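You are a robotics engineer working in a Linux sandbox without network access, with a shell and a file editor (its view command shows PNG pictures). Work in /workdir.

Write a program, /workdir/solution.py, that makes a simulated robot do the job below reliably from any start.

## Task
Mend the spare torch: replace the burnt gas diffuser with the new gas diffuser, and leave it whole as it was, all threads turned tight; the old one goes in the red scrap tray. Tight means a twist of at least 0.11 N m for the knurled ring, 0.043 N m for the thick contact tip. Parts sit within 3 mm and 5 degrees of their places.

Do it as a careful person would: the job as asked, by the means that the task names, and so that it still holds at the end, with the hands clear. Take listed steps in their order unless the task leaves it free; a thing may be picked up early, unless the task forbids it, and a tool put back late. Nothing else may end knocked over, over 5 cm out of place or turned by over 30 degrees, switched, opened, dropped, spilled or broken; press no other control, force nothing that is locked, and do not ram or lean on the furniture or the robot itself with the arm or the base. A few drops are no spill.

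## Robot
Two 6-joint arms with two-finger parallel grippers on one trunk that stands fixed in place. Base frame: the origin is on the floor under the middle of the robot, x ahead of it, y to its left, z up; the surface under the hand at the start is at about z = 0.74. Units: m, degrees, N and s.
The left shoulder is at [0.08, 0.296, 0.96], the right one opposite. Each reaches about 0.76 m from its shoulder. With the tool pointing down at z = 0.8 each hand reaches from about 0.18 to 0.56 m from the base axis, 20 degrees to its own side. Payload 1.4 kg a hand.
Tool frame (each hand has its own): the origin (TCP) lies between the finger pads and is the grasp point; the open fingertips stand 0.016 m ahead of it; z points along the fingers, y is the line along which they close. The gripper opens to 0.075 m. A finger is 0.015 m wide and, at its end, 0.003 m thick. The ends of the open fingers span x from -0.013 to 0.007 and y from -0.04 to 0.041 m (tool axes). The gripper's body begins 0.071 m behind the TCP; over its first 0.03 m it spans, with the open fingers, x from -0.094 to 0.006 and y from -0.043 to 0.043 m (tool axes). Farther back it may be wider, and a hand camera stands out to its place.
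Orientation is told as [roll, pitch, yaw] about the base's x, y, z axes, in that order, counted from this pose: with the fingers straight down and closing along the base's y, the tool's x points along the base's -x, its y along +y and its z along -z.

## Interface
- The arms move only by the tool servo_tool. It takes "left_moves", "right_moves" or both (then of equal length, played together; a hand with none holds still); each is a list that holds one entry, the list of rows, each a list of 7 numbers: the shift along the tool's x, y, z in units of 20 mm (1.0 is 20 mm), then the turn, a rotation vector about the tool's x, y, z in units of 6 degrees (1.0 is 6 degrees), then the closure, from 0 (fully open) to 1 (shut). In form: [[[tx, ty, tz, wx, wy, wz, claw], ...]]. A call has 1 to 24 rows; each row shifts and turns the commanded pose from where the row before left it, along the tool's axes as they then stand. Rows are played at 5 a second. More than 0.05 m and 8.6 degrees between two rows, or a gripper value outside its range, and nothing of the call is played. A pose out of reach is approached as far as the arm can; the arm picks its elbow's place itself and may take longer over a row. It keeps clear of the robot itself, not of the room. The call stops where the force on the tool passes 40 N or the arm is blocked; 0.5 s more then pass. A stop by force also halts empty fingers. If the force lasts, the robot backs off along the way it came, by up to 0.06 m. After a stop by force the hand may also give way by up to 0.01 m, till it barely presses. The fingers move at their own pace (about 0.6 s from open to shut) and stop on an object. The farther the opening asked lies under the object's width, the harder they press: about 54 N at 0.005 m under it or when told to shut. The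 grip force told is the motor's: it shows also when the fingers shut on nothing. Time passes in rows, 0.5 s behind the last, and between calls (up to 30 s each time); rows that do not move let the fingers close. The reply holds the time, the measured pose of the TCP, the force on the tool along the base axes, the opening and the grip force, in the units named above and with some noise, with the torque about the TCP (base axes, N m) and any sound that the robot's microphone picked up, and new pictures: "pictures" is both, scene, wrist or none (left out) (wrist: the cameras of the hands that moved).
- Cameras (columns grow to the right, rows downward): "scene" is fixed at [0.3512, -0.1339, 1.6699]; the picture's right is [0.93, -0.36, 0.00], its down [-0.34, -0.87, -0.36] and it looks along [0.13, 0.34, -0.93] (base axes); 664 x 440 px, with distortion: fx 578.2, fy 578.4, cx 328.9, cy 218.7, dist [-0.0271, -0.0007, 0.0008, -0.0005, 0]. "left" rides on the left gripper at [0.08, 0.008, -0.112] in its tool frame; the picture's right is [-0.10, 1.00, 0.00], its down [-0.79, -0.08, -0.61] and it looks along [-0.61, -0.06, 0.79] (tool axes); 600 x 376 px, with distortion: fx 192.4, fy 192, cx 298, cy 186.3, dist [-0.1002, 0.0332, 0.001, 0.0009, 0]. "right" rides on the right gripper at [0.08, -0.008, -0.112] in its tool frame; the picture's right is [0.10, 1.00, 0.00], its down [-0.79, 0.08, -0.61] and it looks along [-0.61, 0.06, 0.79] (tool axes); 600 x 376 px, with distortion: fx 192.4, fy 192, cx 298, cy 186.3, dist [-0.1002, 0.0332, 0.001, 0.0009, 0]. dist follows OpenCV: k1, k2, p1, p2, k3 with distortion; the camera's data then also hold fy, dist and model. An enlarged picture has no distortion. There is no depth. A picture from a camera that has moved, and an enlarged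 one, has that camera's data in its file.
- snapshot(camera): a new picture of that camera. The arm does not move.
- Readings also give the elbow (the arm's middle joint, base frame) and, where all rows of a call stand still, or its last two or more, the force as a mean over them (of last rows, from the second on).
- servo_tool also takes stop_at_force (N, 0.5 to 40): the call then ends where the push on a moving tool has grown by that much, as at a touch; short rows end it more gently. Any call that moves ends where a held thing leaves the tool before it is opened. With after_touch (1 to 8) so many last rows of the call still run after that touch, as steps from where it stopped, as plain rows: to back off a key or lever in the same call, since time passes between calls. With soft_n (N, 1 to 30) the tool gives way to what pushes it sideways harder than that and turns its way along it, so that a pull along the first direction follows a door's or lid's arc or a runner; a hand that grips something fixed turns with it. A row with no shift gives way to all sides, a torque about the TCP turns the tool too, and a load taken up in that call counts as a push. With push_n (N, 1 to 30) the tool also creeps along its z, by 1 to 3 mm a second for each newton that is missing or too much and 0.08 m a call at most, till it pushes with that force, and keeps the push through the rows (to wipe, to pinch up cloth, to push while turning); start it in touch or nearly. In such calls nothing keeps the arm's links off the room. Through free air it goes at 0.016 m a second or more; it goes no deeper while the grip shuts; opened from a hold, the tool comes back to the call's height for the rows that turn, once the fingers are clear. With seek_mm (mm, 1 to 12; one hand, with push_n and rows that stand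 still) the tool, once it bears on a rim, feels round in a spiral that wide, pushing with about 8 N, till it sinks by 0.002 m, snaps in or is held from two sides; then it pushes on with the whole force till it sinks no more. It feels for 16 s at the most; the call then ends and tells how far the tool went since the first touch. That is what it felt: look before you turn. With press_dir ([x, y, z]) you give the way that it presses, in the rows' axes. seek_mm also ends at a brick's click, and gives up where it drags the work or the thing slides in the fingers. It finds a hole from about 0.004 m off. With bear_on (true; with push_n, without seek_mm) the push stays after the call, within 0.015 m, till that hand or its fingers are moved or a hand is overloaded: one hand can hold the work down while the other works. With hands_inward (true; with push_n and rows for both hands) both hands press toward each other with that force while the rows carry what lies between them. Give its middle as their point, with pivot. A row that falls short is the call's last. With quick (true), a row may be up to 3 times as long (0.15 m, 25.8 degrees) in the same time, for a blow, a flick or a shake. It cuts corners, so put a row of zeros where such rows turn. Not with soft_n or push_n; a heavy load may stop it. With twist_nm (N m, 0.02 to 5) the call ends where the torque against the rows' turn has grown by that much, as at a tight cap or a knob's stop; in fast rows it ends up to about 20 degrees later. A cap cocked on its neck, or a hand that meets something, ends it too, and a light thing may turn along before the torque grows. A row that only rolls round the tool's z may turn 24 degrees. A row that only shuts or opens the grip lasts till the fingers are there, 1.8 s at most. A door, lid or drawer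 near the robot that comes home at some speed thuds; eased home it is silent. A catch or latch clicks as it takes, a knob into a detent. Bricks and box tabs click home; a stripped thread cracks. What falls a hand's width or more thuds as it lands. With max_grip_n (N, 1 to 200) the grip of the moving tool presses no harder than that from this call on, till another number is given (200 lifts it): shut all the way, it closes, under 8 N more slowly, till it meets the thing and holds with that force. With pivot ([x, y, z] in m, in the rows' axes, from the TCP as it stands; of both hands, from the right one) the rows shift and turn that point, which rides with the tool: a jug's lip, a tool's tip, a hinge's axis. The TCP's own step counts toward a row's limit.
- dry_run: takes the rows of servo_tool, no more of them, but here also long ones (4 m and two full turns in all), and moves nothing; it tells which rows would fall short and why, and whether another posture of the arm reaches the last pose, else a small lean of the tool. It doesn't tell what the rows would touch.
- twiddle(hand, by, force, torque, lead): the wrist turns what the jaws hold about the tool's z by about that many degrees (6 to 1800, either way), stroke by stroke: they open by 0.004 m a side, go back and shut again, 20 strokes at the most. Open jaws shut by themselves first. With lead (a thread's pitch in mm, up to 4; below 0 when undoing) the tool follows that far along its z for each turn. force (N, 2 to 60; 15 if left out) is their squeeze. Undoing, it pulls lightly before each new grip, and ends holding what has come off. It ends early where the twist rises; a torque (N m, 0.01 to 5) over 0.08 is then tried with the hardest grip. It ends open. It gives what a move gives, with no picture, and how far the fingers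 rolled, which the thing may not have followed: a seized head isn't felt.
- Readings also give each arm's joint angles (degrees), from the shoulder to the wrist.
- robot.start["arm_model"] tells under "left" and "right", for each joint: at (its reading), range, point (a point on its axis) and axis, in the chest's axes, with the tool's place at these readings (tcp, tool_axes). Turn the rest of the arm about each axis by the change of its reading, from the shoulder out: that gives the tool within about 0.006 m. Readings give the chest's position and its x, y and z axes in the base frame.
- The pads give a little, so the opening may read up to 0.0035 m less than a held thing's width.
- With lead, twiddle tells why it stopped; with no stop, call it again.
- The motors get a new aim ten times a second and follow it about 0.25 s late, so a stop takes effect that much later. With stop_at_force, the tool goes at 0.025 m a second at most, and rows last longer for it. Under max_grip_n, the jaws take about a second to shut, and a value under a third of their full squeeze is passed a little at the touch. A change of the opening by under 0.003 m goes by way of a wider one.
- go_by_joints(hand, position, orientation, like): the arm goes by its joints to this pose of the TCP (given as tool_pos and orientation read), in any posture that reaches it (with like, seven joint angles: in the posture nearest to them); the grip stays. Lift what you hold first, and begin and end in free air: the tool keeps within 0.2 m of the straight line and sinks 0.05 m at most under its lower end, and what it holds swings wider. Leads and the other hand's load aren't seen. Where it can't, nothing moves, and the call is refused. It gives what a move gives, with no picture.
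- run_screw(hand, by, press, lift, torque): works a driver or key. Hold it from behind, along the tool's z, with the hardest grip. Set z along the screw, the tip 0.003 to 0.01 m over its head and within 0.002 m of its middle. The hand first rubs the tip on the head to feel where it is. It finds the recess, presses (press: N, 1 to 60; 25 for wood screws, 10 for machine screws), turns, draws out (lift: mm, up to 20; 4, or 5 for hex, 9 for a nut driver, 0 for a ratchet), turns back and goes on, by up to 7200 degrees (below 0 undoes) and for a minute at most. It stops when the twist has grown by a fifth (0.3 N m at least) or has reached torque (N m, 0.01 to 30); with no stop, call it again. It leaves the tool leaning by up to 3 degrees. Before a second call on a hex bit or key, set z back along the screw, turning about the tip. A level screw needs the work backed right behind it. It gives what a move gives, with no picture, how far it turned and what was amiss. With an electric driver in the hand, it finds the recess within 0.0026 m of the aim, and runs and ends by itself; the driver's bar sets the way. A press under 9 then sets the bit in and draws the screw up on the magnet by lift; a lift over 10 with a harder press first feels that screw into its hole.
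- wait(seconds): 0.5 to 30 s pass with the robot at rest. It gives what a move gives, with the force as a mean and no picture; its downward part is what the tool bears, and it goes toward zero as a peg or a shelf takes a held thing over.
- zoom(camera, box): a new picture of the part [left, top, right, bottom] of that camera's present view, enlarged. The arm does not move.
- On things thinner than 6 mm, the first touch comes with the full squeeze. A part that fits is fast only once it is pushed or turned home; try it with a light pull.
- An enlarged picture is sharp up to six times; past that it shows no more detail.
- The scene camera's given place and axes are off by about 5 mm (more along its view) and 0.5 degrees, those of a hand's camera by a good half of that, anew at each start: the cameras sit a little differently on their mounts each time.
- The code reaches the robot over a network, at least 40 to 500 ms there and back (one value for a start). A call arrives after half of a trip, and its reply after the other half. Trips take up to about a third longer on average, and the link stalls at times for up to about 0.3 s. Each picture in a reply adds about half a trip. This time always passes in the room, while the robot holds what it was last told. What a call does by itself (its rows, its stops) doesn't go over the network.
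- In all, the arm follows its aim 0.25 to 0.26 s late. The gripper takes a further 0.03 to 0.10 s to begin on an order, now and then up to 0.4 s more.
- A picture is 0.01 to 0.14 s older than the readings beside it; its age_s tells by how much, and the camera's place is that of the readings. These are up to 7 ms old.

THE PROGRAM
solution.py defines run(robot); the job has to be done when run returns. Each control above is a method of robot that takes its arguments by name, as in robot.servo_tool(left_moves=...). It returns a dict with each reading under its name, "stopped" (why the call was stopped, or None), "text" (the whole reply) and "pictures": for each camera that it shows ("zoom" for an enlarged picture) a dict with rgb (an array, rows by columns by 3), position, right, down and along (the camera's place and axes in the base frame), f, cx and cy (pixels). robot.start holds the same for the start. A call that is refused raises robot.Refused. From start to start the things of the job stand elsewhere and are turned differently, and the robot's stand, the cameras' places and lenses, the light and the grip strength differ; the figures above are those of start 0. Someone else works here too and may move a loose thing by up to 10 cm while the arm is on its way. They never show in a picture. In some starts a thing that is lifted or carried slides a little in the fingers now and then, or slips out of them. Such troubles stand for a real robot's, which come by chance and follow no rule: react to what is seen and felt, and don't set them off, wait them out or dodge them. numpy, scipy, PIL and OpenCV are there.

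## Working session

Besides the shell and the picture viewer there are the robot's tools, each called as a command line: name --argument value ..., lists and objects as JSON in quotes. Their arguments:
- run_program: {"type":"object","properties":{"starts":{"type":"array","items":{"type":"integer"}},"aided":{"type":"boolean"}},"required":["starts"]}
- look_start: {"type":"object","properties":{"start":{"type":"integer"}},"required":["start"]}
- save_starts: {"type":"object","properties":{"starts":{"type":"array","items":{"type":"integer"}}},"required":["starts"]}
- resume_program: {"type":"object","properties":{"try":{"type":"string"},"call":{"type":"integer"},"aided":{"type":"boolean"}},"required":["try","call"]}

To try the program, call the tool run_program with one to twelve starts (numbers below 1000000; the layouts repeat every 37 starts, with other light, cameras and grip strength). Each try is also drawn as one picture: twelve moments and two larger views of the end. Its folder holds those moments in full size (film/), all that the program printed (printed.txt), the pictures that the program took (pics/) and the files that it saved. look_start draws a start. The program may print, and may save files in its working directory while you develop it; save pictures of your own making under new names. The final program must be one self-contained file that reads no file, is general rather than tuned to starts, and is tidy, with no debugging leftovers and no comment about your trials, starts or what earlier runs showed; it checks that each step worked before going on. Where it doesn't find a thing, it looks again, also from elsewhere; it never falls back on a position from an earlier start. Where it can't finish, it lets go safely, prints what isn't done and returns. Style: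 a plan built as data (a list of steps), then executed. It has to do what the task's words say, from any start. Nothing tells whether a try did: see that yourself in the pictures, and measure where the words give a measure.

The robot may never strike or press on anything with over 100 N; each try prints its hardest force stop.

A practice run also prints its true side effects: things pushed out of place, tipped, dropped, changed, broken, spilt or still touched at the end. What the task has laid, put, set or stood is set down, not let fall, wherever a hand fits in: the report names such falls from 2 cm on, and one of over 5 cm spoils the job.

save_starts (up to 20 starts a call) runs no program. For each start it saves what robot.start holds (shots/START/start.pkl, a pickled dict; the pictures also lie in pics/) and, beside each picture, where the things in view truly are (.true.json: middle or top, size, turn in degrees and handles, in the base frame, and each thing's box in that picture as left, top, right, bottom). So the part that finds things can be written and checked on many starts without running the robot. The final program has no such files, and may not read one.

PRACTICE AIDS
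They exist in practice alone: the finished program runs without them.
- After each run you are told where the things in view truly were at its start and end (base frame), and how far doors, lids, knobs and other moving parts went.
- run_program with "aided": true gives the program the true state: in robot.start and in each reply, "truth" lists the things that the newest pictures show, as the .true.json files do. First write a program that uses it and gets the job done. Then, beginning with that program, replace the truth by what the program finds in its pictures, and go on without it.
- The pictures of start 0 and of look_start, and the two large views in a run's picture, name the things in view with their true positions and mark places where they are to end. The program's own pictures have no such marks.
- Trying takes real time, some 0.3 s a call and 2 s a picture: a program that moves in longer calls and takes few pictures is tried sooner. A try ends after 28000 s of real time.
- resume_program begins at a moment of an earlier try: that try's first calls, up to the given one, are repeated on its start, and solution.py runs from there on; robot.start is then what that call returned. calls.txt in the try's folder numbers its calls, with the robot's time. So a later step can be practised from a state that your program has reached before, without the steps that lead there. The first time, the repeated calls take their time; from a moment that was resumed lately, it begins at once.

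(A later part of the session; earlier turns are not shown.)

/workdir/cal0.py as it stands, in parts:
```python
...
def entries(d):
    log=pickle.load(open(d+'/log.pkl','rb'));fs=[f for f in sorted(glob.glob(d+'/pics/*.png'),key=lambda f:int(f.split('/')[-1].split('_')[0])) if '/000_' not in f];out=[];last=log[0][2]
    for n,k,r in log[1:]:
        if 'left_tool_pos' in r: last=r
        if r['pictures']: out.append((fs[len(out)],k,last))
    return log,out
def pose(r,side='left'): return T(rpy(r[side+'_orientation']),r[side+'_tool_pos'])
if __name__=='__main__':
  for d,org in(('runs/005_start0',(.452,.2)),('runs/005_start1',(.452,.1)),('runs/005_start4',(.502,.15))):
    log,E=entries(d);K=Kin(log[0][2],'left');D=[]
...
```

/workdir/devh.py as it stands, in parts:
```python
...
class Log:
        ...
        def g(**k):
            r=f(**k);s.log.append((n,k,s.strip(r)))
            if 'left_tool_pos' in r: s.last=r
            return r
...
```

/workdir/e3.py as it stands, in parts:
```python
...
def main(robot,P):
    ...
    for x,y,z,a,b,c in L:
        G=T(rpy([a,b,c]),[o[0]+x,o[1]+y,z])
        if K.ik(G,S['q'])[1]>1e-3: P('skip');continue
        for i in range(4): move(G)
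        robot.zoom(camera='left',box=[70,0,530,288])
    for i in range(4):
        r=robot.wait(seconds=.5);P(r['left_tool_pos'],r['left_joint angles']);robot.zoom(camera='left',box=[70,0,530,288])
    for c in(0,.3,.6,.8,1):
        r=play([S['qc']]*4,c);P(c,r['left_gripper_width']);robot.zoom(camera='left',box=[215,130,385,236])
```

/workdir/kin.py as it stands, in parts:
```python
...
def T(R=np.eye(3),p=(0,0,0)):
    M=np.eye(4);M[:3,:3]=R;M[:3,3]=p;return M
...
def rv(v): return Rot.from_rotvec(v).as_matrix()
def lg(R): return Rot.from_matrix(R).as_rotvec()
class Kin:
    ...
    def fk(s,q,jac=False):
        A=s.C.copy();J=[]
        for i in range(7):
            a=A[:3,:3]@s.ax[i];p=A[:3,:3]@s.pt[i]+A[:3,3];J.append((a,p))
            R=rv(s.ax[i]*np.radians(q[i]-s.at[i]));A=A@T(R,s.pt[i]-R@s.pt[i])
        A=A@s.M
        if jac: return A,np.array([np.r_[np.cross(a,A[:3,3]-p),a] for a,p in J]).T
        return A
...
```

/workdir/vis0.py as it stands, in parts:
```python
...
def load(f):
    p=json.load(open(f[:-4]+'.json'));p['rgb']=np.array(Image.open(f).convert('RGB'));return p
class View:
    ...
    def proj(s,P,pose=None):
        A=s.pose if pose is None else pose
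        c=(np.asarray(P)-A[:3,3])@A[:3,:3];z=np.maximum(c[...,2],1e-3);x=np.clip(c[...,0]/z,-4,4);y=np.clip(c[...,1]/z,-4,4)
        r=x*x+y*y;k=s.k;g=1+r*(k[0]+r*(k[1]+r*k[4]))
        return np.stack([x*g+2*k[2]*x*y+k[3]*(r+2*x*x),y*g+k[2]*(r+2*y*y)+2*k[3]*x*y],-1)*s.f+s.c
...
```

View /workdir/tmp/a.png

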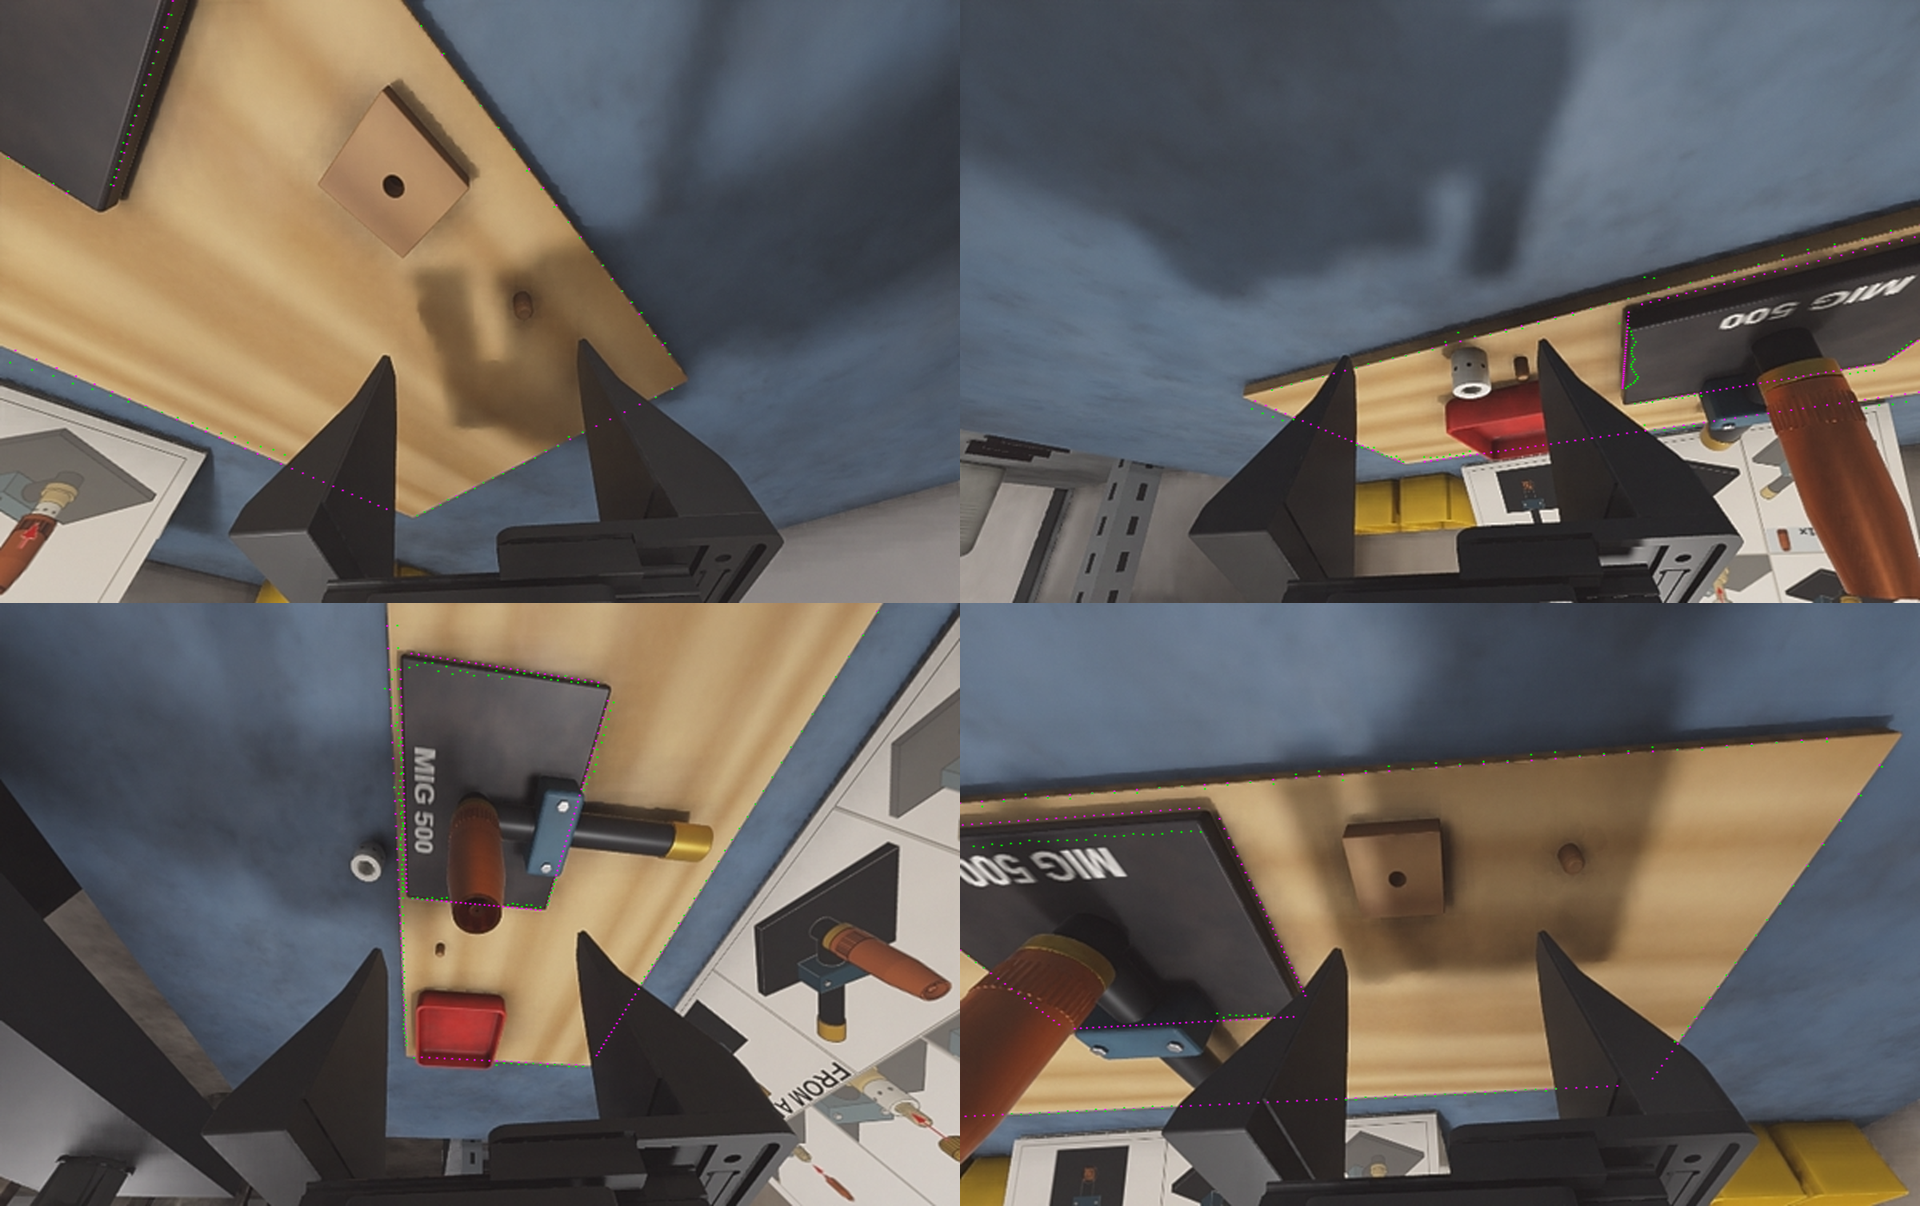

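```bash
cd /workdir; cat > fing0.py <<'E'
from cal0 import *
M0=None;S=[]
for i,d in enumerate(('runs/005_start0','runs/005_start1','runs/005_start4')):
    log,E=entries(d)
    M=np.mean([np.linalg.inv(pose(r))@View(load(f)).told for f,k,r in E],0);u,_,w=np.linalg.svd(M[:3,:3]);M[:3,:3]=u@w
    print(M[:3,3]*1e3,np.degrees(lg(M[:3,:3])))
    for f,k,r in E[-5:]: S.append((i,View(load(f)),r['left_gripper_width'],M))
HE=np.array([[2.4,-2.2,-.3],[-4.4,-.5,2.8],[.6,-1.7,-1.5]])
def cam(M,m): return T(rv(np.radians(m[3:]))@M[:3,:3],M[:3,3]+m[:3]*1e-3)
def put(V,w,s): return np.c_[V[:,0],s*(V[:,1]+w*500),V[:,2]]*1e-3
i,v,w,M=S[0];v.pose=cam(M,np.r_[HE[0],0,0,0])
L=np.array([(30,258),(75,211),(124,141),(129,138),(137,140),(147,178),(149,262)]);R=np.array([(598,220),(546,179),(486,111),(481,109),(473,111),(469,150),(479,232)])
V=least_squares(lambda x:np.r_[v.proj(put(x.reshape(-1,3),w,-1))-L,v.proj(put(x.reshape(-1,3),w,1))-R].ravel(),np.zeros(21)).x.reshape(-1,3);print(V)
def samp(V):
    P=[];Tn=[]
    for a,b,n in zip(V[:-1],V[1:],(6,10,1,2,6,8)):
        for t in (np.arange(n)+1)/(n+1): P.append(a*(1-t)+b*t);Tn.append(a*(1-t-.01)+b*(t+.01))
    return np.array(P),np.array(Tn)
m=np.c_[HE,np.zeros((3,3))];V0=V.copy()
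for rng in(16,8,4,3,3):
    obs=[]
    for i,v,w,M in S:
        v.pose=cam(M,m[i]);P,Q=samp(V)
        for s in(-1,1):
            uv=v.proj(put(P,w,s));t=v.proj(put(Q,w,s))-uv;n=np.c_[-t[:,1],t[:,0]]*s;n/=np.linalg.norm(n,axis=1)[:,None]
            o=np.arange(-rng,rng+.1,.25);g=gaussian_filter1d(v.at(uv[:,None]+o[None,:,None]*n[:,None])[...,0],3,axis=1,order=1)*4
            ok=g.max(1)>15
            if w<.005: ok[17:]=False
            obs.append((i,v,w,M,s,uv+o[g.argmax(1)][:,None]*n,n,ok))
    def res(x):
        V=x[:21].reshape(-1,3);m=x[21:].reshape(3,6);P,_=samp(V)
        return np.r_[np.concatenate([((v.proj(put(P,w,s),cam(M,m[i]))-t)*n).sum(1)[ok] for i,v,w,M,s,t,n,ok in obs]),((m[:,:3]-HE)/[.3,.9,.9]).ravel()*.3,m[:,3:].ravel()/.25*.3,(V-V0).ravel()*.03]
    s=least_squares(res,np.r_[V.ravel(),m.ravel()],loss='soft_l1',f_scale=.4);V=s.x[:21].reshape(-1,3);m=s.x[21:].reshape(3,6)
print(V,m,np.median(abs(s.fun)),sep='\n')
E
python3 fing0.py
```

```text
[  79.98    7.36 -111.59] [-28.42 -31.28  91.72]
[  79.75    8.22 -111.52] [-28.46 -31.36  91.77]
[  79.81    7.45 -111.55] [-28.42 -31.34  91.78]
[[  2.68  14.86 -20.3 ]
 [  3.1    9.48  -7.45]
 [  8.87   1.37   9.42]
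 [  8.22   0.85  11.54]
 [  7.59  -0.74  11.76]
 [  0.05  -1.89   7.91]
 [-12.5   -1.73  -5.43]]
[[  3.14   8.89  -7.89]
 [  5.62   7.63 -10.88]
 [  5.79   2.38  18.51]
 [  8.7    0.76  11.16]
 [ -0.4    0.19  16.51]
 [ -9.49   0.05  11.09]
 [-16.03  -0.1    3.34]]
[[ 2.05 -2.02  0.14  0.03 -0.02 -0.12]
 [-4.22 -1.3   2.95  0.14  0.06 -0.22]
 [ 0.73 -1.96 -2.54  0.13 -0.04 -0.14]]
0.24602706222142778
```

```bash
cd /workdir; python3 - <<'E'
s=open('fing0.py').read()
s=s.replace("(V-V0).ravel()*.03]","(V-V0).ravel()*.02,V[4:,1]*3,np.r_[S[0][1].proj(put(V,S[0][2],-1),cam(S[0][3],m[0]))-L,(S[0][1].proj(put(V,S[0][2],1),cam(S[0][3],m[0]))-R)[1:-1]].ravel()*.3]")
open('fing0.py','w').write(s)
E
python3 fing0.py | tail -11
```

```text
[[  6.22  12.23 -23.5 ]
 [  5.79   7.71 -11.59]
 [  5.77   3.05  14.96]
 [  6.47   1.91  15.12]
 [  4.99   0.11  15.8 ]
 [ -5.26   0.11  15.68]
 [-18.88   0.1    0.61]]
[[ 2.25 -2.05  0.32  0.   -0.1  -0.11]
 [-3.92 -1.28  3.08  0.1  -0.07 -0.16]
 [ 0.42 -1.95 -2.85  0.14  0.17 -0.14]]
0.2439691096950438
```

```bash
cd /workdir
python3 - <<'E'
import pickle,numpy as np
from kin import *
np.set_printoptions(precision=3,suppress=True,linewidth=260)
for s in(0,1):
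    o=pickle.load(open(f'runs/006_start{s}/out.pkl','rb'));log=pickle.load(open(f'runs/006_start{s}/log.pkl','rb'));K=Kin(log[0][2],'left');I=[0,1,3,4,5,6]
    R=np.array([(x[1]-x[2])[I] for x in o]);W=np.array([r['left_contact_force']+r['left_ft_torque'] for n,k,r in log[2:]])
    A=np.linalg.lstsq(np.c_[R[:,:5],np.ones(len(R))],W,rcond=None)[0];print('wrench per deg\n',A, (np.c_[R[:,:5],np.ones(len(R))]@A-W).std(0))
    J=K.fk(o[100][2],True)[1][:,I];print('tau per rad\n',(A[:5]@J*57.3).round(1))
print(J)
E
```

```text
wrench per deg
 [[-0.893  0.711 -0.229 -0.002 -0.016 -0.002]
 [-1.17  -0.121  0.465  0.    -0.001  0.002]
 [ 1.423  0.373  0.671 -0.003 -0.001  0.008]
 [ 0.361  0.131 -0.065  0.001 -0.034 -0.002]
 [ 0.252  0.036  0.081 -0.034  0.001 -0.009]
 [ 0.368  0.082  0.094 -0.006  0.009  0.012]] [0.874 0.499 0.52  0.019 0.024 0.022]
tau per rad
 [[-19.4   9.3  16.7   9.7   7.8  -1.9]
 [ -2.   -2.1  16.4  16.6   0.8   0.4]
 [ -3.2 -24.5 -36.9 -20.2   1.2  -0.4]
 [ -1.4  -3.1  -8.3  -7.2   0.3  -0.4]
 [  0.7  -3.1  -5.6  -3.1  -2.   -0.3]]
wrench per deg
 [[-0.064  0.801 -0.008 -0.     0.007  0.007]
 [-0.932 -0.228  0.455 -0.002  0.005  0.006]
 [ 1.658  0.376  0.634  0.007  0.     0.003]
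 [ 0.309  0.089 -0.074  0.007 -0.034  0.001]
 [ 0.298  0.046  0.118 -0.039  0.001 -0.009]
 [ 0.537  0.062  0.117 -0.     0.008  0.01 ]] [0.83  0.505 0.502 0.02  0.022 0.023]
tau per rad
 [[-18.9   0.1  -0.8  -0.6   7.7  -1.6]
 [  1.1  -3.3  12.5  13.8  -0.6   0.9]
 [ -2.  -25.3 -40.9 -23.6   1.4  -0.9]
 [ -0.8  -2.5  -7.1  -6.5   0.4  -0.2]
 [  0.7  -4.2  -6.9  -3.8  -2.3  -0.3]]
[[ 0.07  -0.115 -0.329 -0.241 -0.028  0.   ]
 [-0.396 -0.019 -0.055 -0.041  0.164 -0.044]
 [ 0.    -0.382 -0.232  0.004  0.003 -0.   ]
 [ 0.    -0.166 -0.166 -0.166  0.973 -0.162]
 [ 0.     0.986  0.986  0.986  0.164 -0.004]
 [-1.     0.    -0.     0.     0.16   0.987]]
```

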